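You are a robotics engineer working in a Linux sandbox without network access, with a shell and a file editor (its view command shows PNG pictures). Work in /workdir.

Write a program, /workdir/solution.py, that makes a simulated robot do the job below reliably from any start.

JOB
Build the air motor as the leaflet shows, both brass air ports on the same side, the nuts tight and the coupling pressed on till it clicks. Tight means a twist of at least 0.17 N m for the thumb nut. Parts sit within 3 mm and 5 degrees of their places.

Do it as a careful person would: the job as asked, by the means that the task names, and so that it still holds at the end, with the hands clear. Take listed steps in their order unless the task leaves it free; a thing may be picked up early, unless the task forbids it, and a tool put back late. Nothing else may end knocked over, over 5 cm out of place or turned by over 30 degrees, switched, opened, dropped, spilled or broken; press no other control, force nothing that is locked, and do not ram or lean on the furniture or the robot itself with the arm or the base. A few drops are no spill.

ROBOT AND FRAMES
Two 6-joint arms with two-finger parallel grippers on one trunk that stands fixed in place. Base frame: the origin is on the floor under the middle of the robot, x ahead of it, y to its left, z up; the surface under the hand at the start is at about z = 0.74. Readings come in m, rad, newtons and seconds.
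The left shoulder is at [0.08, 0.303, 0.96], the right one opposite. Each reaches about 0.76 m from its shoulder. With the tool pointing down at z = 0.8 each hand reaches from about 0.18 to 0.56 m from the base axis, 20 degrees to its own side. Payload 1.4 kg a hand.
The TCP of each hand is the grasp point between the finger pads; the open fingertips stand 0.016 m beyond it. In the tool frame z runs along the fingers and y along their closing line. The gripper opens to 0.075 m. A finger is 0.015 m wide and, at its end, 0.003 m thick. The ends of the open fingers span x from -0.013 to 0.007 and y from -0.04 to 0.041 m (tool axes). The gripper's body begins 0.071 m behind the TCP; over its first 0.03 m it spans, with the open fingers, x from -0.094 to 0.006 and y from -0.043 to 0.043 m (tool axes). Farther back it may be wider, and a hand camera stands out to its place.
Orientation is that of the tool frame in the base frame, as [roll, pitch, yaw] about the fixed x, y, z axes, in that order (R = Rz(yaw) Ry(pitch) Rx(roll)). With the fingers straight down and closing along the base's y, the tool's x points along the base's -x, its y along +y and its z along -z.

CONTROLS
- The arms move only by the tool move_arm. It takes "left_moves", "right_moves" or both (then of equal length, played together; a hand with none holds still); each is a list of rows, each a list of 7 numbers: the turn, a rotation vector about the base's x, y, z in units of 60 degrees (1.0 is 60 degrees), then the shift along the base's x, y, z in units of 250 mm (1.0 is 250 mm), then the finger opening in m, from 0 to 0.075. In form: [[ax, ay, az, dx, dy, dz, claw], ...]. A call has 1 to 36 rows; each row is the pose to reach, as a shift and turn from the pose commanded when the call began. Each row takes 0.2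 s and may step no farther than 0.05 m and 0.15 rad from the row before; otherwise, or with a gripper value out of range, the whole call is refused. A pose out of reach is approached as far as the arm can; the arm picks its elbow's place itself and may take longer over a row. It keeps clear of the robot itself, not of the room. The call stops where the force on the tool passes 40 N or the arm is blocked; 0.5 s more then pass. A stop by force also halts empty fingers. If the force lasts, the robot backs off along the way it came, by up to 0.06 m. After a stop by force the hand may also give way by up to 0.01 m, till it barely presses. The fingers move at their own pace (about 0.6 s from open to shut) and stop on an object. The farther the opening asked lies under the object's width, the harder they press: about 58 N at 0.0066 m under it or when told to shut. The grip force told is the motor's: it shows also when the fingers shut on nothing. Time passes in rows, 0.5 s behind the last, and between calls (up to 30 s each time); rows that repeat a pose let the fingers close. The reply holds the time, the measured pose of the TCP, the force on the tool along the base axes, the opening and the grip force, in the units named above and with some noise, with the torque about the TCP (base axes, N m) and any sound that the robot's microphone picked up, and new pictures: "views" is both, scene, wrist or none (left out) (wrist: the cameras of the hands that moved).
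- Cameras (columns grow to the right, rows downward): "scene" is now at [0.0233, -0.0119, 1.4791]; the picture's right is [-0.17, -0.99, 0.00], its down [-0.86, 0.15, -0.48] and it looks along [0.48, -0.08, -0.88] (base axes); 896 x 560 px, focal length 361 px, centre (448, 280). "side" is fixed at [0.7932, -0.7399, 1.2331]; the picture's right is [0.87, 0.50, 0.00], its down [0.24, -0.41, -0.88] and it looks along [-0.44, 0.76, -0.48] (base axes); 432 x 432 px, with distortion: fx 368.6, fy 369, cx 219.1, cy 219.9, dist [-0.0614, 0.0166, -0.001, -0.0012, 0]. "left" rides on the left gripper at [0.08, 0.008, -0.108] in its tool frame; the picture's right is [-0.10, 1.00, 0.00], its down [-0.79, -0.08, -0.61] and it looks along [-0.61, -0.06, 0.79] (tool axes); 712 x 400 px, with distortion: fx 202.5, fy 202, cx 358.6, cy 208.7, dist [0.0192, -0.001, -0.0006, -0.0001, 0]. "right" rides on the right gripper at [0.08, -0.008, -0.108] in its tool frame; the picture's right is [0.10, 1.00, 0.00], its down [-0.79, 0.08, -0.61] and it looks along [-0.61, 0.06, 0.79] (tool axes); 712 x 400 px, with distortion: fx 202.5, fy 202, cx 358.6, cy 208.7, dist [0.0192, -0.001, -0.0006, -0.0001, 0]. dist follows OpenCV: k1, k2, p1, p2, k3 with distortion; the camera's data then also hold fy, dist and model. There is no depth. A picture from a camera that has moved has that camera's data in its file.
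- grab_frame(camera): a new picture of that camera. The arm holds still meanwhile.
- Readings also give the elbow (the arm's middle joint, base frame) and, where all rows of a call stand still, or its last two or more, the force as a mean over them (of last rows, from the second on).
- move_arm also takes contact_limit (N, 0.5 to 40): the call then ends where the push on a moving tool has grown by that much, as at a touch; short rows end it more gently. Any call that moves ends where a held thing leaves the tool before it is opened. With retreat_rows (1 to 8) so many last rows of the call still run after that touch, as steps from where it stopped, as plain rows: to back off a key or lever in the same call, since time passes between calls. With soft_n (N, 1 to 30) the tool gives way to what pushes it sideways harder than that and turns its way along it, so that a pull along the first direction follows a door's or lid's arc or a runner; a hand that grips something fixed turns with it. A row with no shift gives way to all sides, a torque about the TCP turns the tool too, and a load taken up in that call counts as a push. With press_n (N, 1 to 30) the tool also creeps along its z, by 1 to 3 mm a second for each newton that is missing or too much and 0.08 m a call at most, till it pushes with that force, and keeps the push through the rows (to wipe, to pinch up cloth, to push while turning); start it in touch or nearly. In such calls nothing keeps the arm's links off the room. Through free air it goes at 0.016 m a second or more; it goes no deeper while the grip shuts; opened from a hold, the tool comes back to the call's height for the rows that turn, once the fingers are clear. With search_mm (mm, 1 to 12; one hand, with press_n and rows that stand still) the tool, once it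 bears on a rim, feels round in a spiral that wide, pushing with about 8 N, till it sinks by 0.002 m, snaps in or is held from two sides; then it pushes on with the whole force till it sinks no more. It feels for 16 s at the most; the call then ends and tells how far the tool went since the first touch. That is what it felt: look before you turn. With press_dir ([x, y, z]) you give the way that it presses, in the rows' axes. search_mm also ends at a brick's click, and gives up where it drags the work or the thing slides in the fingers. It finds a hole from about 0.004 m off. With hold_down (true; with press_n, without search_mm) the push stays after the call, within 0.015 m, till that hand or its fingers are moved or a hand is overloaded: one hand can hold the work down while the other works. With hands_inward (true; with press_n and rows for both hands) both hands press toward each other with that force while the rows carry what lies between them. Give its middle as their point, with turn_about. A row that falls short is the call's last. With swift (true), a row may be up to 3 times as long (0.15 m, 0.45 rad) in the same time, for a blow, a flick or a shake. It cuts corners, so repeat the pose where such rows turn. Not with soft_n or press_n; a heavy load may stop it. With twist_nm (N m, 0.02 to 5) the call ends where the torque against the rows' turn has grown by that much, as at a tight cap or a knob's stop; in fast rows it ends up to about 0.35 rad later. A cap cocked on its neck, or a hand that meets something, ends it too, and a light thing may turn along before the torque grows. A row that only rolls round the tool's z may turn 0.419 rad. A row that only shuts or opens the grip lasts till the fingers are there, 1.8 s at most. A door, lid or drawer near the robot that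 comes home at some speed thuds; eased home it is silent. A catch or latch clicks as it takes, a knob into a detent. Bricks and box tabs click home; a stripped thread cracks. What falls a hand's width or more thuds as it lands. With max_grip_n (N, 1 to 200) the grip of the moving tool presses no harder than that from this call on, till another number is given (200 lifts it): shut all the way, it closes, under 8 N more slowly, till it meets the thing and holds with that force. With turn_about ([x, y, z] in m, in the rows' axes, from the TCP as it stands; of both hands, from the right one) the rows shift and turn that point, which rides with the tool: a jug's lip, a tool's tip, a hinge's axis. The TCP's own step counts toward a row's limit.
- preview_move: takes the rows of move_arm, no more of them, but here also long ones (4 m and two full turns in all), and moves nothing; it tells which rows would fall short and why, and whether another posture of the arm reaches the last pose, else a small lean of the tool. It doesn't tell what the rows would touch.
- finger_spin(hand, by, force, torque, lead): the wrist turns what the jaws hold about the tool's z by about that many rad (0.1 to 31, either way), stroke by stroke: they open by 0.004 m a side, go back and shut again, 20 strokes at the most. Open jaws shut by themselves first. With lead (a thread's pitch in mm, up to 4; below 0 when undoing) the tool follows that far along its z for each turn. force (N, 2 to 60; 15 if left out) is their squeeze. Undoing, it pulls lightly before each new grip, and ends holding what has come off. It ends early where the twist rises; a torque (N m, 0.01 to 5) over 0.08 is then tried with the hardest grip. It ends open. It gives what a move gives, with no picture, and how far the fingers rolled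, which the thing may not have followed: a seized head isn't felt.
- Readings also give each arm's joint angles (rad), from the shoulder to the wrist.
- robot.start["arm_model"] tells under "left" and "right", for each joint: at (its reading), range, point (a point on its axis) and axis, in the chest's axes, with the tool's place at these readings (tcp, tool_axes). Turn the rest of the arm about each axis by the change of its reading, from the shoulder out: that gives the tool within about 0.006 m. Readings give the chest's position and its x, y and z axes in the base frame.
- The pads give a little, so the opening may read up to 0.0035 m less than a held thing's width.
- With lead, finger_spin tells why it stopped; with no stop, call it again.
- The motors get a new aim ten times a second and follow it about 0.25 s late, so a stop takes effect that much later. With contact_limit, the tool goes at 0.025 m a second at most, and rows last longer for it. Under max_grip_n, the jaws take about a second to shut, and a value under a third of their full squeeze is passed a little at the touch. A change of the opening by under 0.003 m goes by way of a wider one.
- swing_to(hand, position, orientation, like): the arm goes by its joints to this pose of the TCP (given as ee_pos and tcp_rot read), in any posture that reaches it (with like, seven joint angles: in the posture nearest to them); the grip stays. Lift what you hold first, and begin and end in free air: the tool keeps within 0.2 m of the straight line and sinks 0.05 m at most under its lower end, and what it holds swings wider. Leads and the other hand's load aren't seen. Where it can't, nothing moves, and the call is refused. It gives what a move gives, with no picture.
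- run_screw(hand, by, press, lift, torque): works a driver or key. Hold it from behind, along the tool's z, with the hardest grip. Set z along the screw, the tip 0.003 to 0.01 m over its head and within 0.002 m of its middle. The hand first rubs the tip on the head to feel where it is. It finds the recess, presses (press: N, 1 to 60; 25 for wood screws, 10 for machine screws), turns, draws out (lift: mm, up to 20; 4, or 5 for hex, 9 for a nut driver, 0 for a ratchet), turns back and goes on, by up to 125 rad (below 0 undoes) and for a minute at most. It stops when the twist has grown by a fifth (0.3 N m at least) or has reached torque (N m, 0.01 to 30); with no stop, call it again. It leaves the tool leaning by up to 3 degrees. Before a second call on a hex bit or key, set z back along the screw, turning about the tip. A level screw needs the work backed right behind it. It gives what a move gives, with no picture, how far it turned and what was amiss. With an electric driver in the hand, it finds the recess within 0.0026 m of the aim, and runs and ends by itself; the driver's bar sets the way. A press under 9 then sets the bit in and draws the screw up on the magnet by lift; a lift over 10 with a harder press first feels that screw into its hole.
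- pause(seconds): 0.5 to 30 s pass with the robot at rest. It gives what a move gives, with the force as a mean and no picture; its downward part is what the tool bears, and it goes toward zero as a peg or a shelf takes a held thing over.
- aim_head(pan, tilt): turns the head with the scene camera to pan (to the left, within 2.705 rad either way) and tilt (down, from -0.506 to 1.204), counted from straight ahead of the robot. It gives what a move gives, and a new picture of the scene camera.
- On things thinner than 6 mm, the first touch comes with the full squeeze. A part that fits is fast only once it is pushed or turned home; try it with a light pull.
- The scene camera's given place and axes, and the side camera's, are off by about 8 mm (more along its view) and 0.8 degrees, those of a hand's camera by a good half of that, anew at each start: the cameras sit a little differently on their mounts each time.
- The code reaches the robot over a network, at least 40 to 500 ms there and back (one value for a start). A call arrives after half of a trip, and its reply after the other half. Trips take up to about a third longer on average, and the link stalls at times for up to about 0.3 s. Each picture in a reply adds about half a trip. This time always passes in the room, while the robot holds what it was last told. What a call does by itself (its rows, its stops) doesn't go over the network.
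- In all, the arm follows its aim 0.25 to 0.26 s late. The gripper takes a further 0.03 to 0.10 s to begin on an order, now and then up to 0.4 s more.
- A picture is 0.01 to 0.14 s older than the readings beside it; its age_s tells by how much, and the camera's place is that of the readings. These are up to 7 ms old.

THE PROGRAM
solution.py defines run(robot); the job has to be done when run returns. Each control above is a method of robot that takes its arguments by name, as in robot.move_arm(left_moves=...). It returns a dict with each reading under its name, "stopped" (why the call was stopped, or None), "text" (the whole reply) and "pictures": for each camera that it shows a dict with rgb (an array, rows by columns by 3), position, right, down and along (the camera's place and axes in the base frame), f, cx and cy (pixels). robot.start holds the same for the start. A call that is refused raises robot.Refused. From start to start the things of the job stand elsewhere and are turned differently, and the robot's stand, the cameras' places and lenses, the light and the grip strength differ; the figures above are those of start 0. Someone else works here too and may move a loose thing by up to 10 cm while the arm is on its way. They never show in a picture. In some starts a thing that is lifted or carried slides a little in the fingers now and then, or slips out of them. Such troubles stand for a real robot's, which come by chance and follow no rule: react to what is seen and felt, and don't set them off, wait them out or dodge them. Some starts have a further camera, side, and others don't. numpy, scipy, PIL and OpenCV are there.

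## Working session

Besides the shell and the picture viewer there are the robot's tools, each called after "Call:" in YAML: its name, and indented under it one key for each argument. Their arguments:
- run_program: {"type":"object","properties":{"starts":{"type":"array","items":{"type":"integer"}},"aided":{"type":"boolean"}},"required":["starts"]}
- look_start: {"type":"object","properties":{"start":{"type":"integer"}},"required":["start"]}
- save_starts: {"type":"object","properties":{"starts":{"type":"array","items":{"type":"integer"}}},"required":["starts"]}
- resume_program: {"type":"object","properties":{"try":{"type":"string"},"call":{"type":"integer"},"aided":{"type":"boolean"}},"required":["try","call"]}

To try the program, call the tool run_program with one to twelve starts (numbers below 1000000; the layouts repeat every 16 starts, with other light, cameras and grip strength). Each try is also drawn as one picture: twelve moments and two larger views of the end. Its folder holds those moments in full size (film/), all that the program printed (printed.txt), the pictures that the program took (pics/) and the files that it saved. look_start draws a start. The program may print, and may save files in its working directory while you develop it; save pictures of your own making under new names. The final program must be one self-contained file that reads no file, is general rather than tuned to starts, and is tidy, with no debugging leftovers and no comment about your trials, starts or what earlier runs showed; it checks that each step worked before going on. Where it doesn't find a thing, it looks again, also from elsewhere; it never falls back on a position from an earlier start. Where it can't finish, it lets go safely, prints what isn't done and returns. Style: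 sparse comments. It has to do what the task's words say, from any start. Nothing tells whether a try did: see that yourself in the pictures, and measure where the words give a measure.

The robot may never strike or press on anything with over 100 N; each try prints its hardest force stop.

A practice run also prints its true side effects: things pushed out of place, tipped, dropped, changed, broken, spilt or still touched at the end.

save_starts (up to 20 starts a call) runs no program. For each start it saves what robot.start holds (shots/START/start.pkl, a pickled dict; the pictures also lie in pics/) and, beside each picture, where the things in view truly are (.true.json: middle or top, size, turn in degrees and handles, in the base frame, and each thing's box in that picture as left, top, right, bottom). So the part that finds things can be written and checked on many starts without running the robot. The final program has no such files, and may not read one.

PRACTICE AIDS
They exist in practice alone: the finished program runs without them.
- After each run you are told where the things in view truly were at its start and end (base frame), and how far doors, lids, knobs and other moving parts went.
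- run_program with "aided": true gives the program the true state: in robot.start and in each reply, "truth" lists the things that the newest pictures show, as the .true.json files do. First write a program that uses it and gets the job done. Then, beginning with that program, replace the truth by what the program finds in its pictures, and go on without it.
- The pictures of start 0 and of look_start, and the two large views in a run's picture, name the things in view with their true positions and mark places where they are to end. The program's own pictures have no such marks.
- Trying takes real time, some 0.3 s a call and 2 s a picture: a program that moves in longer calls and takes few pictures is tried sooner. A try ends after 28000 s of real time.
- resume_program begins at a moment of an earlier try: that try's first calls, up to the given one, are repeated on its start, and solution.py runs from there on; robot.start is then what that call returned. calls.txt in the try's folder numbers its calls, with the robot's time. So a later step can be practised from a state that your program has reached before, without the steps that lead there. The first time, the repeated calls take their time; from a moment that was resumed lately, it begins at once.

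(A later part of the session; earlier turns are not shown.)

Call:
run_program:
  starts: [84,80,81,83,85,87,89,90,91,93,94,95]
  aided: true

```text
start 84: the program ran to its end; ended at 1747 s after 928 calls; force stops 0; side effects: none; picture: runs/049_start84/film.png
truly, at the start (base frame, m): motor base middle [0.547, 0.023, 0.781], turned 19.0 degrees; motor cylinder middle [0.367, 0.156, 0.76], turned -72.0 degrees; slotted rotor middle [0.381, 0.283, 0.779], turned 139.0 degrees; end plate middle [0.427, -0.051, 0.747], turned -164.0 degrees; ball bearing middle [0.525, 0.194, 0.77], turned -98.0 degrees; ball bearing middle [0.525, 0.145, 0.77], turned -90.0 degrees; fibre vane middle [0.52, -0.15, 0.765], turned 0.0 degrees; fibre vane middle [0.52, -0.19, 0.765], turned 0.0 degrees; fibre vane middle [0.52, -0.23, 0.765], turned 0.0 degrees; fibre vane middle [0.52, -0.27, 0.765], turned 0.0 degrees; thumb nut middle [0.436, -0.251, 0.753], turned -169.0 degrees; thumb nut middle [0.267, -0.066, 0.753], turned -32.0 degrees; drive coupling middle [0.41, 0.346, 0.756], turned 3.0 degrees
truly, at the end (base frame, m): motor base middle [0.341, 0.005, 0.781], turned 85.0 degrees; motor cylinder middle [0.341, 0.005, 0.776], turned 85.0 degrees; slotted rotor middle [0.339, 0.005, 0.786], turned 172.0 degrees; end plate middle [0.339, 0.005, 0.803], turned -95.0 degrees; ball bearing middle [0.339, 0.005, 0.806], turned -129.0 degrees; ball bearing middle [0.339, 0.005, 0.752], turned -129.0 degrees; fibre vane middle [0.337, -0.008, 0.775], turned 81.0 degrees; fibre vane middle [0.325, 0.007, 0.775], turned -10.0 degrees; fibre vane middle [0.341, 0.018, 0.775], turned -99.0 degrees; fibre vane middle [0.352, 0.003, 0.775], turned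 171.0 degrees; thumb nut middle [0.342, 0.037, 0.823], turned 154.0 degrees; thumb nut middle [0.337, -0.027, 0.823], turned -117.0 degrees; drive coupling middle [0.339, 0.005, 0.828], turned -93.0 degrees
DONE

start 80: the program ran to its end; ended at 2227 s after 1007 calls; force stops 0; side effects: none; picture: runs/049_start80/film.png
truly, at the start (base frame, m): motor base middle [0.398, -0.231, 0.781], turned 7.0 degrees; motor cylinder middle [0.491, -0.011, 0.76], turned -147.0 degrees; slotted rotor middle [0.643, 0.226, 0.779], turned -76.0 degrees; end plate middle [0.235, -0.333, 0.747], turned 13.0 degrees; ball bearing middle [0.525, 0.145, 0.77], turned -90.0 degrees; ball bearing middle [0.525, 0.095, 0.77], turned -90.0 degrees; fibre vane middle [0.52, -0.2, 0.765], turned 0.0 degrees; fibre vane middle [0.52, -0.24, 0.765], turned 0.0 degrees; fibre vane middle [0.52, -0.28, 0.765], turned 0.0 degrees; fibre vane middle [0.52, -0.32, 0.765], turned 0.0 degrees; thumb nut middle [0.624, -0.144, 0.753], turned -10.0 degrees; thumb nut middle [0.628, -0.325, 0.753], turned -129.0 degrees; drive coupling middle [0.392, -0.086, 0.756], turned 109.0 degrees
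truly, at the end (base frame, m): motor base middle [0.34, 0.003, 0.781], turned 86.0 degrees; motor cylinder middle [0.339, 0.003, 0.776], turned 87.0 degrees; slotted rotor middle [0.338, 0.003, 0.786], turned -91.0 degrees; end plate middle [0.338, 0.003, 0.803], turned 86.0 degrees; ball bearing middle [0.338, 0.003, 0.806], turned -127.0 degrees; ball bearing middle [0.338, 0.003, 0.752], turned -127.0 degrees; fibre vane middle [0.338, -0.01, 0.775], turned 90.0 degrees; fibre vane middle [0.323, 0.003, 0.775], turned -3.0 degrees; fibre vane middle [0.338, 0.016, 0.775], turned -92.0 degrees; fibre vane middle [0.351, 0.003, 0.775], turned 178.0 degrees; thumb nut middle [0.336, -0.029, 0.823], turned -26.0 degrees; thumb nut middle [0.34, 0.035, 0.823], turned -161.0 degrees; drive coupling middle [0.338, 0.003, 0.828], turned -164.0 degrees
DONE

start 81: the program ran to its end; ended at 1901 s after 872 calls; force stops 0; side effects: none; picture: runs/049_start81/film.png
truly, at the start (base frame, m): motor base middle [0.563, 0.148, 0.781], turned -137.0 degrees; motor cylinder middle [0.368, 0.055, 0.76], turned -166.0 degrees; slotted rotor middle [0.362, 0.214, 0.779], turned 114.0 degrees; end plate middle [0.439, -0.362, 0.747], turned 23.0 degrees; ball bearing middle [0.522, 0.313, 0.765], turned -82.0 degrees; ball bearing middle [0.525, 0.245, 0.77], turned -90.0 degrees; fibre vane middle [0.52, -0.05, 0.765], turned 0.0 degrees; fibre vane middle [0.52, -0.09, 0.765], turned 0.0 degrees; fibre vane middle [0.52, -0.13, 0.765], turned 0.0 degrees; fibre vane middle [0.52, -0.17, 0.765], turned 0.0 degrees; thumb nut middle [0.53, 0.041, 0.753], turned -114.0 degrees; thumb nut middle [0.41, -0.084, 0.753], turned -117.0 degrees; drive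 coupling middle [0.631, 0.292, 0.756], turned 84.0 degrees
truly, at the end (base frame, m): motor base middle [0.341, -0.039, 0.781], turned 86.0 degrees; motor cylinder middle [0.341, -0.039, 0.776], turned 86.0 degrees; slotted rotor middle [0.34, -0.039, 0.786], turned 179.0 degrees; end plate middle [0.339, -0.039, 0.803], turned 86.0 degrees; ball bearing middle [0.34, -0.039, 0.806], turned 121.0 degrees; ball bearing middle [0.34, -0.039, 0.752], turned 120.0 degrees; fibre vane middle [0.34, -0.052, 0.775], turned 89.0 degrees; fibre vane middle [0.325, -0.039, 0.775], turned -3.0 degrees; fibre vane middle [0.34, -0.026, 0.775], turned -92.0 degrees; fibre vane middle [0.352, -0.039, 0.775], turned 178.0 degrees; thumb nut middle [0.342, -0.007, 0.823], turned 155.0 degrees; thumb nut middle [0.337, -0.071, 0.823], turned -161.0 degrees; drive coupling middle [0.34, -0.039, 0.828], turned 0.0 degrees
DONE

start 83: the program ran to its end; ended at 2051 s after 1188 calls; force stops 0; side effects: none; picture: runs/049_start83/film.png
truly, at the start (base frame, m): motor base middle [0.469, 0.176, 0.781], turned -123.0 degrees; motor cylinder middle [0.357, 0.1, 0.76], turned 72.0 degrees; slotted rotor middle [0.384, 0.301, 0.779], turned 124.0 degrees; end plate middle [0.501, -0.305, 0.747], turned -34.0 degrees; ball bearing middle [0.569, 0.261, 0.765], turned -87.0 degrees; ball bearing middle [0.575, 0.195, 0.77], turned -90.0 degrees; fibre vane middle [0.57, -0.1, 0.765], turned 0.0 degrees; fibre vane middle [0.57, -0.14, 0.765], turned 0.0 degrees; fibre vane middle [0.57, -0.18, 0.765], turned 0.0 degrees; fibre vane middle [0.57, -0.22, 0.765], turned 0.0 degrees; thumb nut middle [0.411, -0.13, 0.753], turned 176.0 degrees; thumb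 nut middle [0.505, -0.138, 0.753], turned -20.0 degrees; drive coupling middle [0.759, 0.297, 0.756], turned 156.0 degrees
truly, at the end (base frame, m): motor base middle [0.345, -0.017, 0.781], turned 80.0 degrees; motor cylinder middle [0.345, -0.017, 0.776], turned 80.0 degrees; slotted rotor middle [0.344, -0.017, 0.786], turned 172.0 degrees; end plate middle [0.344, -0.017, 0.803], turned 80.0 degrees; ball bearing middle [0.344, -0.017, 0.806], turned 114.0 degrees; ball bearing middle [0.344, -0.017, 0.752], turned -178.0 degrees; fibre vane middle [0.342, -0.029, 0.775], turned 82.0 degrees; fibre vane middle [0.331, -0.015, 0.775], turned -9.0 degrees; fibre vane middle [0.345, -0.004, 0.775], turned -98.0 degrees; fibre vane middle [0.356, -0.019, 0.775], turned 171.0 degrees; thumb nut middle [0.338, -0.048, 0.823], turned 103.0 degrees; thumb nut middle [0.349, 0.015, 0.823], turned -77.0 degrees; drive coupling middle [0.344, -0.017, 0.828], turned 71.0 degrees
DONE

start 85: the program ran to its end; ended at 1595 s after 836 calls; force stops 0; side effects: none; picture: runs/049_start85/film.png
truly, at the start (base frame, m): motor base middle [0.408, 0.246, 0.781], turned 79.0 degrees; motor cylinder middle [0.303, 0.403, 0.76], turned -7.0 degrees; slotted rotor middle [0.26, 0.231, 0.779], turned -134.0 degrees; end plate middle [0.334, 0.122, 0.747], turned 117.0 degrees; ball bearing middle [0.521, 0.436, 0.76], turned -100.0 degrees; ball bearing middle [0.525, 0.345, 0.77], turned -90.0 degrees; fibre vane middle [0.52, 0.05, 0.765], turned 0.0 degrees; fibre vane middle [0.52, 0.01, 0.765], turned 0.0 degrees; fibre vane middle [0.52, -0.03, 0.765], turned 0.0 degrees; fibre vane middle [0.52, -0.07, 0.765], turned 0.0 degrees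; thumb nut middle [0.575, 0.225, 0.753], turned -76.0 degrees; thumb nut middle [0.604, 0.003, 0.753], turned 15.0 degrees; drive coupling middle [0.587, 0.388, 0.756], turned -66.0 degrees
truly, at the end (base frame, m): motor base middle [0.345, 0.001, 0.781], turned 81.0 degrees; motor cylinder middle [0.345, 0.001, 0.776], turned 81.0 degrees; slotted rotor middle [0.343, 0.001, 0.786], turned -101.0 degrees; end plate middle [0.343, 0.002, 0.803], turned 81.0 degrees; ball bearing middle [0.343, 0.001, 0.806], turned -110.0 degrees; ball bearing middle [0.343, 0.001, 0.752], turned -176.0 degrees; fibre vane middle [0.346, 0.014, 0.775], turned -103.0 degrees; fibre vane middle [0.341, -0.011, 0.775], turned 77.0 degrees; fibre vane middle [0.331, 0.004, 0.775], turned -14.0 degrees; fibre vane middle [0.356, -0.001, 0.775], turned 168.0 degrees; thumb nut middle [0.348, 0.033, 0.823], turned -166.0 degrees; thumb nut middle [0.338, -0.03, 0.823], turned -76.0 degrees; drive coupling middle [0.343, 0.001, 0.828], turned -45.0 degrees
DONE

start 87: the program ran to its end; ended at 2245 s after 1017 calls; force stops 0; side effects: none; picture: runs/049_start87/film.png
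truly, at the start (base frame, m): motor base middle [0.504, -0.004, 0.781], turned -161.0 degrees; motor cylinder middle [0.542, 0.105, 0.76], turned -1.0 degrees; slotted rotor middle [0.362, 0.329, 0.779], turned 73.0 degrees; end plate middle [0.409, -0.201, 0.747], turned -102.0 degrees; ball bearing middle [0.524, 0.281, 0.76], turned -89.0 degrees; ball bearing middle [0.525, 0.195, 0.77], turned -90.0 degrees; fibre vane middle [0.52, -0.1, 0.765], turned 0.0 degrees; fibre vane middle [0.52, -0.14, 0.765], turned 0.0 degrees; fibre vane middle [0.52, -0.18, 0.765], turned 0.0 degrees; fibre vane middle [0.52, -0.22, 0.765], turned 0.0 degrees; thumb nut middle [0.477, -0.291, 0.753], turned 66.0 degrees; thumb nut middle [0.617, -0.362, 0.753], turned 103.0 degrees; drive coupling middle [0.686, 0.227, 0.756], turned -179.0 degrees
truly, at the end (base frame, m): motor base middle [0.341, 0.002, 0.781], turned 84.0 degrees; motor cylinder middle [0.341, 0.002, 0.776], turned 84.0 degrees; slotted rotor middle [0.34, 0.002, 0.786], turned 81.0 degrees; end plate middle [0.34, 0.002, 0.803], turned -96.0 degrees; ball bearing middle [0.34, 0.002, 0.806], turned -113.0 degrees; ball bearing middle [0.34, 0.002, 0.752], turned -108.0 degrees; fibre vane middle [0.337, -0.012, 0.775], turned 80.0 degrees; fibre vane middle [0.327, 0.004, 0.775], turned -10.0 degrees; fibre vane middle [0.342, 0.015, 0.775], turned -99.0 degrees; fibre vane middle [0.352, 0.0, 0.775], turned 171.0 degrees; thumb nut middle [0.336, -0.03, 0.823], turned 18.0 degrees; thumb nut middle [0.343, 0.034, 0.823], turned 106.0 degrees; drive coupling middle [0.339, 0.002, 0.828], turned 100.0 degrees
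DONE

start 89: the program ran to its end; ended at 2039 s after 916 calls; force stops 0; side effects: none; picture: runs/049_start89/film.png
truly, at the start (base frame, m): motor base middle [0.583, -0.276, 0.781], turned 114.0 degrees; motor cylinder middle [0.368, -0.187, 0.76], turned -91.0 degrees; slotted rotor middle [0.589, 0.004, 0.779], turned -167.0 degrees; end plate middle [0.437, -0.417, 0.747], turned 158.0 degrees; ball bearing middle [0.53, 0.114, 0.76], turned -96.0 degrees; ball bearing middle [0.525, 0.045, 0.77], turned -90.0 degrees; fibre vane middle [0.52, -0.25, 0.765], turned 0.0 degrees; fibre vane middle [0.52, -0.29, 0.765], turned 0.0 degrees; fibre vane middle [0.52, -0.33, 0.765], turned 0.0 degrees; fibre vane middle [0.52, -0.37, 0.765], turned 0.0 degrees; thumb nut middle [0.257, -0.292, 0.753], turned -161.0 degrees; thumb nut middle [0.464, -0.099, 0.753], turned 123.0 degrees; drive coupling middle [0.423, 0.04, 0.756], turned 1.0 degrees
truly, at the end (base frame, m): motor base middle [0.341, 0.003, 0.781], turned 79.0 degrees; motor cylinder middle [0.341, 0.002, 0.776], turned 79.0 degrees; slotted rotor middle [0.339, 0.003, 0.786], turned -98.0 degrees; end plate middle [0.34, 0.003, 0.803], turned -101.0 degrees; ball bearing middle [0.339, 0.003, 0.806], turned 136.0 degrees; ball bearing middle [0.339, 0.003, 0.752], turned -157.0 degrees; fibre vane middle [0.337, -0.012, 0.775], turned 81.0 degrees; fibre vane middle [0.326, 0.005, 0.775], turned -10.0 degrees; fibre vane middle [0.341, 0.016, 0.775], turned -98.0 degrees; fibre vane middle [0.352, 0.001, 0.775], turned 172.0 degrees; thumb nut middle [0.345, 0.034, 0.823], turned 102.0 degrees; thumb nut middle [0.334, -0.029, 0.823], turned 57.0 degrees; drive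 coupling middle [0.339, 0.003, 0.828], turned -69.0 degrees
DONE

start 90: the program ran to its end; ended at 2051 s after 1016 calls; force stops 0; side effects: none; picture: runs/049_start90/film.png
truly, at the start (base frame, m): motor base middle [0.415, 0.008, 0.781], turned -118.0 degrees; motor cylinder middle [0.325, 0.196, 0.76], turned -126.0 degrees; slotted rotor middle [0.487, 0.294, 0.779], turned -174.0 degrees; end plate middle [0.461, 0.124, 0.747], turned -92.0 degrees; ball bearing middle [0.354, 0.389, 0.76], turned -40.0 degrees; ball bearing middle [0.41, 0.332, 0.77], turned -45.0 degrees; fibre vane middle [0.615, 0.12, 0.765], turned 45.0 degrees; fibre vane middle [0.643, 0.092, 0.765], turned 45.0 degrees; fibre vane middle [0.672, 0.063, 0.765], turned 45.0 degrees; fibre vane middle [0.7, 0.035, 0.765], turned 45.0 degrees; thumb nut middle [0.561, -0.199, 0.753], turned -33.0 degrees; thumb nut middle [0.634, 0.186, 0.753], turned -35.0 degrees; drive coupling middle [0.42, 0.217, 0.756], turned 22.0 degrees; leaflet middle [0.633, 0.397, 0.873], turned -44.0 degrees
truly, at the end (base frame, m): motor base middle [0.339, 0.01, 0.781], turned 80.0 degrees; motor cylinder middle [0.339, 0.01, 0.776], turned 80.0 degrees; slotted rotor middle [0.337, 0.011, 0.786], turned -102.0 degrees; end plate middle [0.338, 0.01, 0.803], turned -100.0 degrees; ball bearing middle [0.338, 0.01, 0.806], turned -77.0 degrees; ball bearing middle [0.337, 0.011, 0.752], turned -133.0 degrees; fibre vane middle [0.335, -0.002, 0.775], turned 75.0 degrees; fibre vane middle [0.325, 0.013, 0.775], turned -13.0 degrees; fibre vane middle [0.34, 0.023, 0.775], turned -103.0 degrees; fibre vane middle [0.35, 0.008, 0.775], turned 167.0 degrees; thumb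 nut middle [0.332, -0.021, 0.823], turned -77.0 degrees; thumb nut middle [0.343, 0.042, 0.823], turned -122.0 degrees; drive coupling middle [0.337, 0.011, 0.828], turned -48.0 degrees; leaflet middle [0.633, 0.397, 0.873], turned -44.0 degrees
DONE

start 91: the program ran to its end; ended at 1740 s after 846 calls; force stops 0; side effects: none; picture: runs/049_start91/film.png
truly, at the start (base frame, m): motor base middle [0.386, -0.144, 0.781], turned -15.0 degrees; motor cylinder middle [0.433, 0.088, 0.76], turned -44.0 degrees; slotted rotor middle [0.532, 0.09, 0.779], turned 129.0 degrees; end plate middle [0.609, -0.336, 0.747], turned 78.0 degrees; ball bearing middle [0.523, 0.22, 0.76], turned -80.0 degrees; ball bearing middle [0.527, 0.169, 0.76], turned -87.0 degrees; fibre vane middle [0.52, -0.15, 0.765], turned 0.0 degrees; fibre vane middle [0.52, -0.19, 0.765], turned 0.0 degrees; fibre vane middle [0.52, -0.23, 0.765], turned 0.0 degrees; fibre vane middle [0.52, -0.27, 0.765], turned 0.0 degrees; thumb nut middle [0.364, -0.392, 0.753], turned -43.0 degrees; thumb nut middle [0.472, -0.001, 0.753], turned -87.0 degrees; drive coupling middle [0.341, 0.37, 0.756], turned 110.0 degrees
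truly, at the end (base frame, m): motor base middle [0.342, 0.007, 0.781], turned 82.0 degrees; motor cylinder middle [0.342, 0.007, 0.776], turned 83.0 degrees; slotted rotor middle [0.341, 0.008, 0.786], turned 169.0 degrees; end plate middle [0.341, 0.007, 0.803], turned 83.0 degrees; ball bearing middle [0.341, 0.008, 0.806], turned -71.0 degrees; ball bearing middle [0.341, 0.007, 0.752], turned -108.0 degrees; fibre vane middle [0.338, -0.007, 0.775], turned 78.0 degrees; fibre vane middle [0.326, 0.01, 0.775], turned -13.0 degrees; fibre vane middle [0.343, 0.02, 0.775], turned -101.0 degrees; fibre vane middle [0.353, 0.005, 0.775], turned 168.0 degrees; thumb nut middle [0.345, 0.039, 0.823], turned -71.0 degrees; thumb nut middle [0.337, -0.025, 0.823], turned -121.0 degrees; drive coupling middle [0.341, 0.008, 0.828], turned 12.0 degrees
DONE

start 93: the program ran to its end; ended at 1744 s after 918 calls; force stops 0; side effects: none; picture: runs/049_start93/film.png
truly, at the start (base frame, m): motor base middle [0.522, 0.094, 0.781], turned -121.0 degrees; motor cylinder middle [0.413, 0.268, 0.76], turned -79.0 degrees; slotted rotor middle [0.623, 0.336, 0.779], turned 121.0 degrees; end plate middle [0.315, -0.152, 0.747], turned -126.0 degrees; ball bearing middle [0.521, 0.287, 0.76], turned -94.0 degrees; ball bearing middle [0.527, 0.212, 0.765], turned -93.0 degrees; fibre vane middle [0.52, -0.1, 0.765], turned 0.0 degrees; fibre vane middle [0.52, -0.14, 0.765], turned 0.0 degrees; fibre vane middle [0.52, -0.18, 0.765], turned 0.0 degrees; fibre vane middle [0.52, -0.22, 0.765], turned 0.0 degrees; thumb nut middle [0.588, -0.206, 0.753], turned 85.0 degrees; thumb nut middle [0.58, -0.113, 0.753], turned 32.0 degrees; drive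 coupling middle [0.303, 0.168, 0.756], turned 154.0 degrees
truly, at the end (base frame, m): motor base middle [0.344, 0.004, 0.781], turned 71.0 degrees; motor cylinder middle [0.344, 0.004, 0.776], turned 71.0 degrees; slotted rotor middle [0.343, 0.005, 0.786], turned 165.0 degrees; end plate middle [0.343, 0.005, 0.803], turned -109.0 degrees; ball bearing middle [0.343, 0.005, 0.806], turned -159.0 degrees; ball bearing middle [0.343, 0.005, 0.752], turned 82.0 degrees; fibre vane middle [0.339, -0.009, 0.775], turned 72.0 degrees; fibre vane middle [0.33, 0.008, 0.775], turned -17.0 degrees; thumb nut middle [0.353, 0.035, 0.823], turned 52.0 degrees; thumb nut middle [0.332, -0.026, 0.823], turned 4.0 degrees; drive coupling middle [0.343, 0.005, 0.828], turned 119.0 degrees
DONE

start 94: the program ran to its end; ended at 2054 s after 899 calls; force stops 0; side effects: none; picture: runs/049_start94/film.png
truly, at the start (base frame, m): motor base middle [0.496, 0.078, 0.781], turned 125.0 degrees; motor cylinder middle [0.322, 0.198, 0.76], turned -87.0 degrees; slotted rotor middle [0.427, 0.269, 0.779], turned 119.0 degrees; end plate middle [0.345, 0.081, 0.747], turned -9.0 degrees; ball bearing middle [0.525, 0.245, 0.77], turned -90.0 degrees; ball bearing middle [0.525, 0.195, 0.77], turned -90.0 degrees; fibre vane middle [0.52, -0.1, 0.765], turned 0.0 degrees; fibre vane middle [0.52, -0.14, 0.765], turned 0.0 degrees; fibre vane middle [0.52, -0.18, 0.765], turned 0.0 degrees; fibre vane middle [0.52, -0.22, 0.765], turned 0.0 degrees; thumb nut middle [0.434, -0.06, 0.753], turned 4.0 degrees; thumb nut middle [0.453, -0.181, 0.753], turned 11.0 degrees; drive coupling middle [0.617, 0.253, 0.756], turned 119.0 degrees
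truly, at the end (base frame, m): motor base middle [0.339, -0.023, 0.781], turned 80.0 degrees; motor cylinder middle [0.339, -0.023, 0.776], turned 80.0 degrees; slotted rotor middle [0.338, -0.023, 0.786], turned 172.0 degrees; end plate middle [0.338, -0.023, 0.803], turned -99.0 degrees; ball bearing middle [0.338, -0.023, 0.806], turned -143.0 degrees; ball bearing middle [0.338, -0.023, 0.752], turned -133.0 degrees; fibre vane middle [0.336, -0.036, 0.775], turned 81.0 degrees; fibre vane middle [0.325, -0.021, 0.775], turned -8.0 degrees; fibre vane middle [0.34, -0.01, 0.775], turned -98.0 degrees; fibre vane middle [0.35, -0.024, 0.775], turned 172.0 degrees; thumb nut middle [0.332, -0.055, 0.823], turned -31.0 degrees; thumb nut middle [0.343, 0.009, 0.823], turned -30.0 degrees; drive coupling middle [0.338, -0.022, 0.828], turned 49.0 degrees
DONE

start 95: the program ran to its end; ended at 1727 s after 915 calls; force stops 0; side effects: none; picture: runs/049_start95/film.png
truly, at the start (base frame, m): motor base middle [0.503, 0.047, 0.781], turned -1.0 degrees; motor cylinder middle [0.39, 0.286, 0.76], turned 170.0 degrees; slotted rotor middle [0.43, 0.401, 0.779], turned -75.0 degrees; end plate middle [0.377, -0.01, 0.747], turned -18.0 degrees; ball bearing middle [0.528, 0.312, 0.765], turned -91.0 degrees; ball bearing middle [0.525, 0.245, 0.77], turned -90.0 degrees; fibre vane middle [0.52, -0.05, 0.765], turned 0.0 degrees; fibre vane middle [0.52, -0.09, 0.765], turned 0.0 degrees; fibre vane middle [0.52, -0.13, 0.765], turned 0.0 degrees; fibre vane middle [0.52, -0.17, 0.765], turned 0.0 degrees; thumb nut middle [0.382, -0.079, 0.753], turned -178.0 degrees; thumb nut middle [0.604, -0.136, 0.753], turned 94.0 degrees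; drive coupling middle [0.463, 0.218, 0.756], turned 100.0 degrees
truly, at the end (base frame, m): motor base middle [0.344, -0.001, 0.781], turned 83.0 degrees; motor cylinder middle [0.344, -0.001, 0.776], turned 83.0 degrees; slotted rotor middle [0.343, -0.001, 0.786], turned -3.0 degrees; end plate middle [0.343, -0.001, 0.803], turned -97.0 degrees; ball bearing middle [0.343, -0.001, 0.806], turned 136.0 degrees; ball bearing middle [0.343, -0.001, 0.752], turned 162.0 degrees; fibre vane middle [0.342, -0.016, 0.775], turned 83.0 degrees; fibre vane middle [0.329, -0.001, 0.775], turned -4.0 degrees; fibre vane middle [0.343, 0.012, 0.775], turned -94.0 degrees; fibre vane middle [0.355, -0.002, 0.775], turned 176.0 degrees; thumb nut middle [0.339, -0.033, 0.823], turned 151.0 degrees; thumb nut middle [0.347, 0.031, 0.823], turned 63.0 degrees; drive coupling middle [0.342, -0.001, 0.828], turned 19.0 degrees
DONE
```

```bash
cd /workdir; for d in runs/049_start*/; do echo "== $d"; grep -E "TROUBLE|FOUND|MOVED|FLIP|RELAY|SLIDE|FAILED" $d/dev.log | cut -c1-190; done
```

```text
== runs/049_start80/
  37  119.5   MOVED base base [-0.0, 0.0, -5.6, 0.1, 0.3, 0.1] 0.88 > 0.54
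 110  268.5   MOVED cylinder cylinder [-1.8, -1.3, -6.8, -1.6, 2.5, 0.4] 1.34 > 0.61
 197  461.8   MOVED vane vane [-5.3, 0.0, -3.7, 0.0, 6.8, 0.0] 0.99 > 0.89
 228  541.1 TROUBLE Trouble('the vane does not go in') 
 241  570.7   MOVED base cylinder [-0.9, 1.1, 0.5, -0.2, 0.2, -0.2] 0.97 > 0.95
 250  593.0   MOVED vane vane [3.2, 0.1, 5.2, -0.0, -3.8, 0.0] 1.06 > 0.92
 543 1199.4   MOVED nut nut [1.1, 1.5, 0.3, 0.0, -0.0, -0.2] 1.27 > 1.27
== runs/049_start81/
  17   67.7   FLIP base -82.25979993906193
  46  139.7   MOVED base base [0.3, -0.2, -4.6, 0.0, -0.0, 0.0] 1.03 > 0.67
 813 1798.9 RELAY
== runs/049_start83/
  15   52.0   FLIP base -90.32224873102982
 373  709.5   MOVED plate plate [-0.2, -0.1, -3.0, -0.5, 1.1, 0.2] 1.05 > 0.83
 872 1618.7 TROUBLE Trouble('the nut is not to be seen') 
 944 1714.2 TROUBLE Trouble('the nut is not to be seen') 
 998 1788.9 TROUBLE Trouble('the nut is not to be seen') 
1129 1963.5 RELAY
== runs/049_start84/
  58  149.9   MOVED bearing bearing [1.4, -2.0, -1.7, 0.0, 0.0, 0.0] 1.07 > 1.03
  70  168.7   MOVED base base [3.2, 4.3, 0.9, -0.3, 0.2, 0.1] 1.16 > 1.12
== runs/049_start85/
== runs/049_start87/
  55  165.1   MOVED bearing bearing [0.1, -2.1, -2.2, 0.0, 0.0, 0.1] 1.00 > 0.96
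 396  920.0 TROUBLE Trouble('the bearing is not where it was') 
 401  931.2   FOUND bearing [523.4, 283.1, 756.0] yaw 0.0 lean 0.0 -> [520.7, 312.2, 758.6] yaw -3.0 lean 27.0 1.11
 958 2134.5 RELAY
== runs/049_start89/
  13   56.2   FLIP base -38.3774062742604
 375  846.8   MOVED plate plate [0.0, 1.3, 0.4, 0.0, 0.1, -0.2] 1.15 > 1.15
 453 1008.0   MOVED nut nut [-0.1, 0.2, -1.9, 0.4, -0.3, 0.0] 1.24 > 1.20
== runs/049_start90/
  44  125.5   MOVED base base [0.0, -0.1, -2.6, 0.0, 0.1, -0.0] 0.94 > 0.83
 484  979.2   MOVED bearing bearing [1.4, -1.5, -1.2, 0.0, 0.0, 0.2] 1.06 > 1.02
 553 1099.4 TROUBLE Trouble('the nut slipped out of the fingers') 
 559 1110.3   FOUND nut [628.6, 185.2, 758.5] yaw 0.1 lean 0.9 -> [628.5, 182.5, 740.0] yaw 0.0 lean 0.0 1.20 0.89
 561 1118.0   FOUND nut [628.5, 182.4, 740.0] yaw 0.0 lean 0.0 -> [628.8, 183.1, 739.9] yaw 0.7 lean 0.2 1.28
== runs/049_start91/
== runs/049_start93/
  15   58.1   FLIP base -93.53709969447891
  74  176.6   MOVED bearing bearing [0.3, 2.3, -1.1, -0.0, 0.1, -0.2] 1.07 > 1.05
 107  237.5 TROUBLE Trouble('the cylinder is not where it was') 
 112  246.9   FOUND cylinder [412.4, 263.1, 739.8] yaw -78.9 lean 0.3 -> [327.3, 276.9, 740.0] yaw -79.4 lean 0.1 1.29
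 114  254.9   FOUND cylinder [327.3, 276.9, 740.0] yaw -79.6 lean 0.1 -> [328.1, 275.6, 739.6] yaw -79.7 lean 0.2 1.27
== runs/049_start94/
 840 1945.5 RELAY
== runs/049_start95/
  29   92.9 TROUBLE Trouble('the plate is not where it was') 
  34  104.9   FOUND plate [375.1, -9.2, 739.9] yaw 161.9 lean 0.2 -> [359.8, 41.4, 740.0] yaw 158.1 lean 0.0 1.29
```

View /workdir/runs/049_start93/film.png

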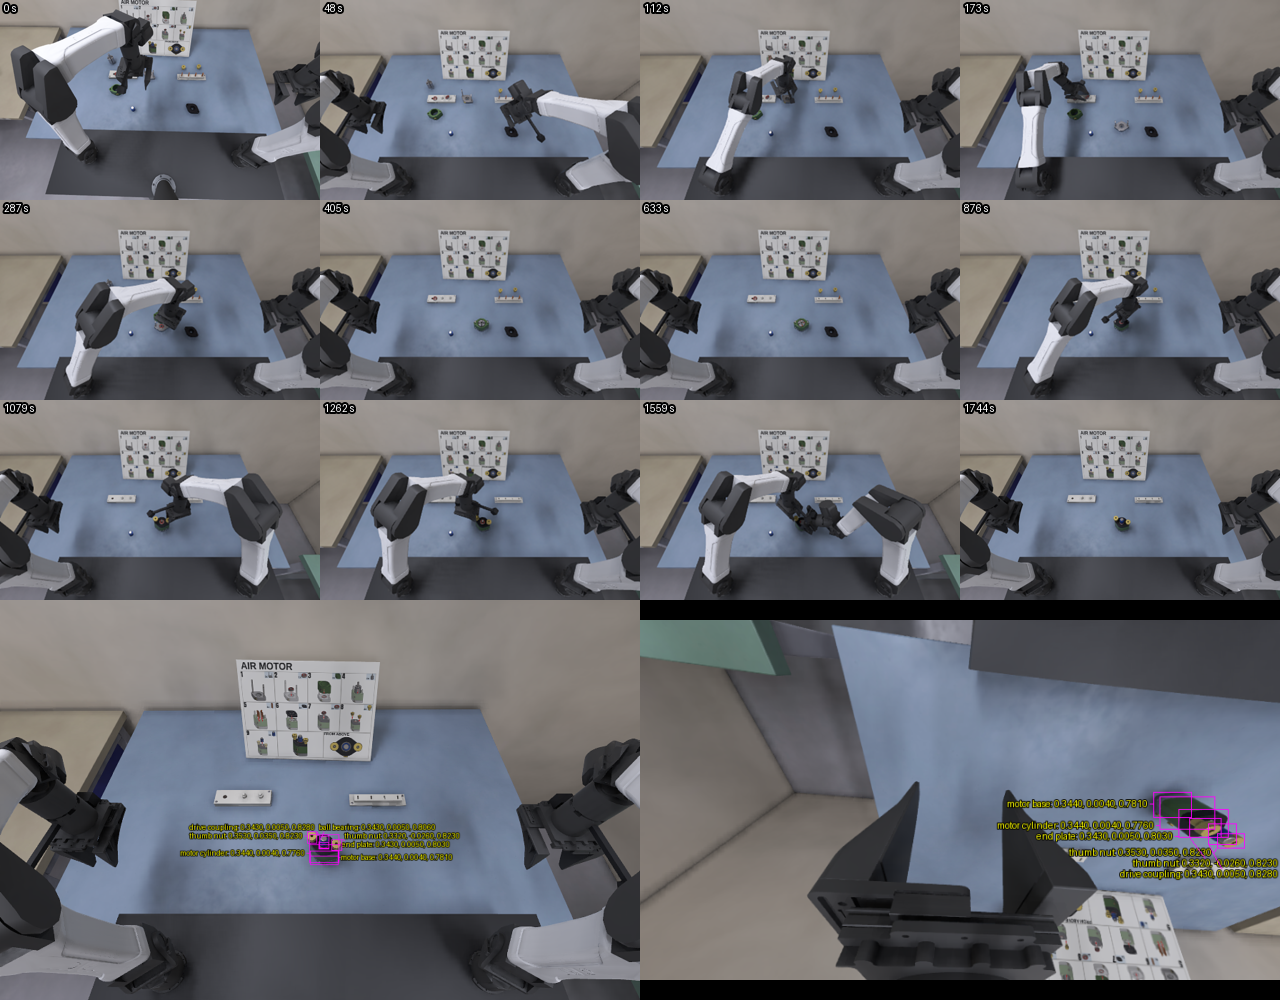

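```bash
cd /workdir && ls -ld --time-style=full-iso runs/049_start*/film.png | awk '{print $7,$9}' | sort; ls -l --time-style=full-iso runs/049_start*/ck*.pkl | awk '{print $7,$9}' | sort | sed -n '1p;$p'; ls runs | tail -20; uptime; nproc; grep -E "INSPECT vane" runs/049_start93/dev.log
```

```text
00:00:00.000000000 runs/049_start80/film.png
00:00:00.000000000 runs/049_start81/film.png
00:00:00.000000000 runs/049_start83/film.png
00:00:00.000000000 runs/049_start84/film.png
00:00:00.000000000 runs/049_start85/film.png
00:00:00.000000000 runs/049_start87/film.png
00:00:00.000000000 runs/049_start89/film.png
00:00:00.000000000 runs/049_start90/film.png
00:00:00.000000000 runs/049_start91/film.png
00:00:00.000000000 runs/049_start93/film.png
00:00:00.000000000 runs/049_start94/film.png
00:00:00.000000000 runs/049_start95/film.png
06:34:09.599063747 runs/049_start83/ck29.pkl
07:45:08.367267549 runs/049_start83/ck1184.pkl
040_start216
040_start217
040_start218
040_start219
041_start212
042_start212
043_start212
044_start212
049_start80
049_start81
049_start83
049_start84
049_start85
049_start87
049_start89
049_start90
049_start91
049_start93
049_start94
049_start95
 09:46:10 up 17:27,  0 users,  load average: 0.00, 0.02, 0.01
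2
 229  446.5 INSPECT vane True [-0.2, 0.0, 2.6] yaw -0.8 lean 0.8
 280  538.4 INSPECT vane True [-0.0, -0.0, 0.2] yaw 0.5 lean 0.1
 324  622.6 INSPECT vane True [-0.1, -0.0, 3.2] yaw 0.2 lean 1.0
 368  704.5 INSPECT vane True [-0.0, -0.0, 0.1] yaw 0.5 lean 0.1
```

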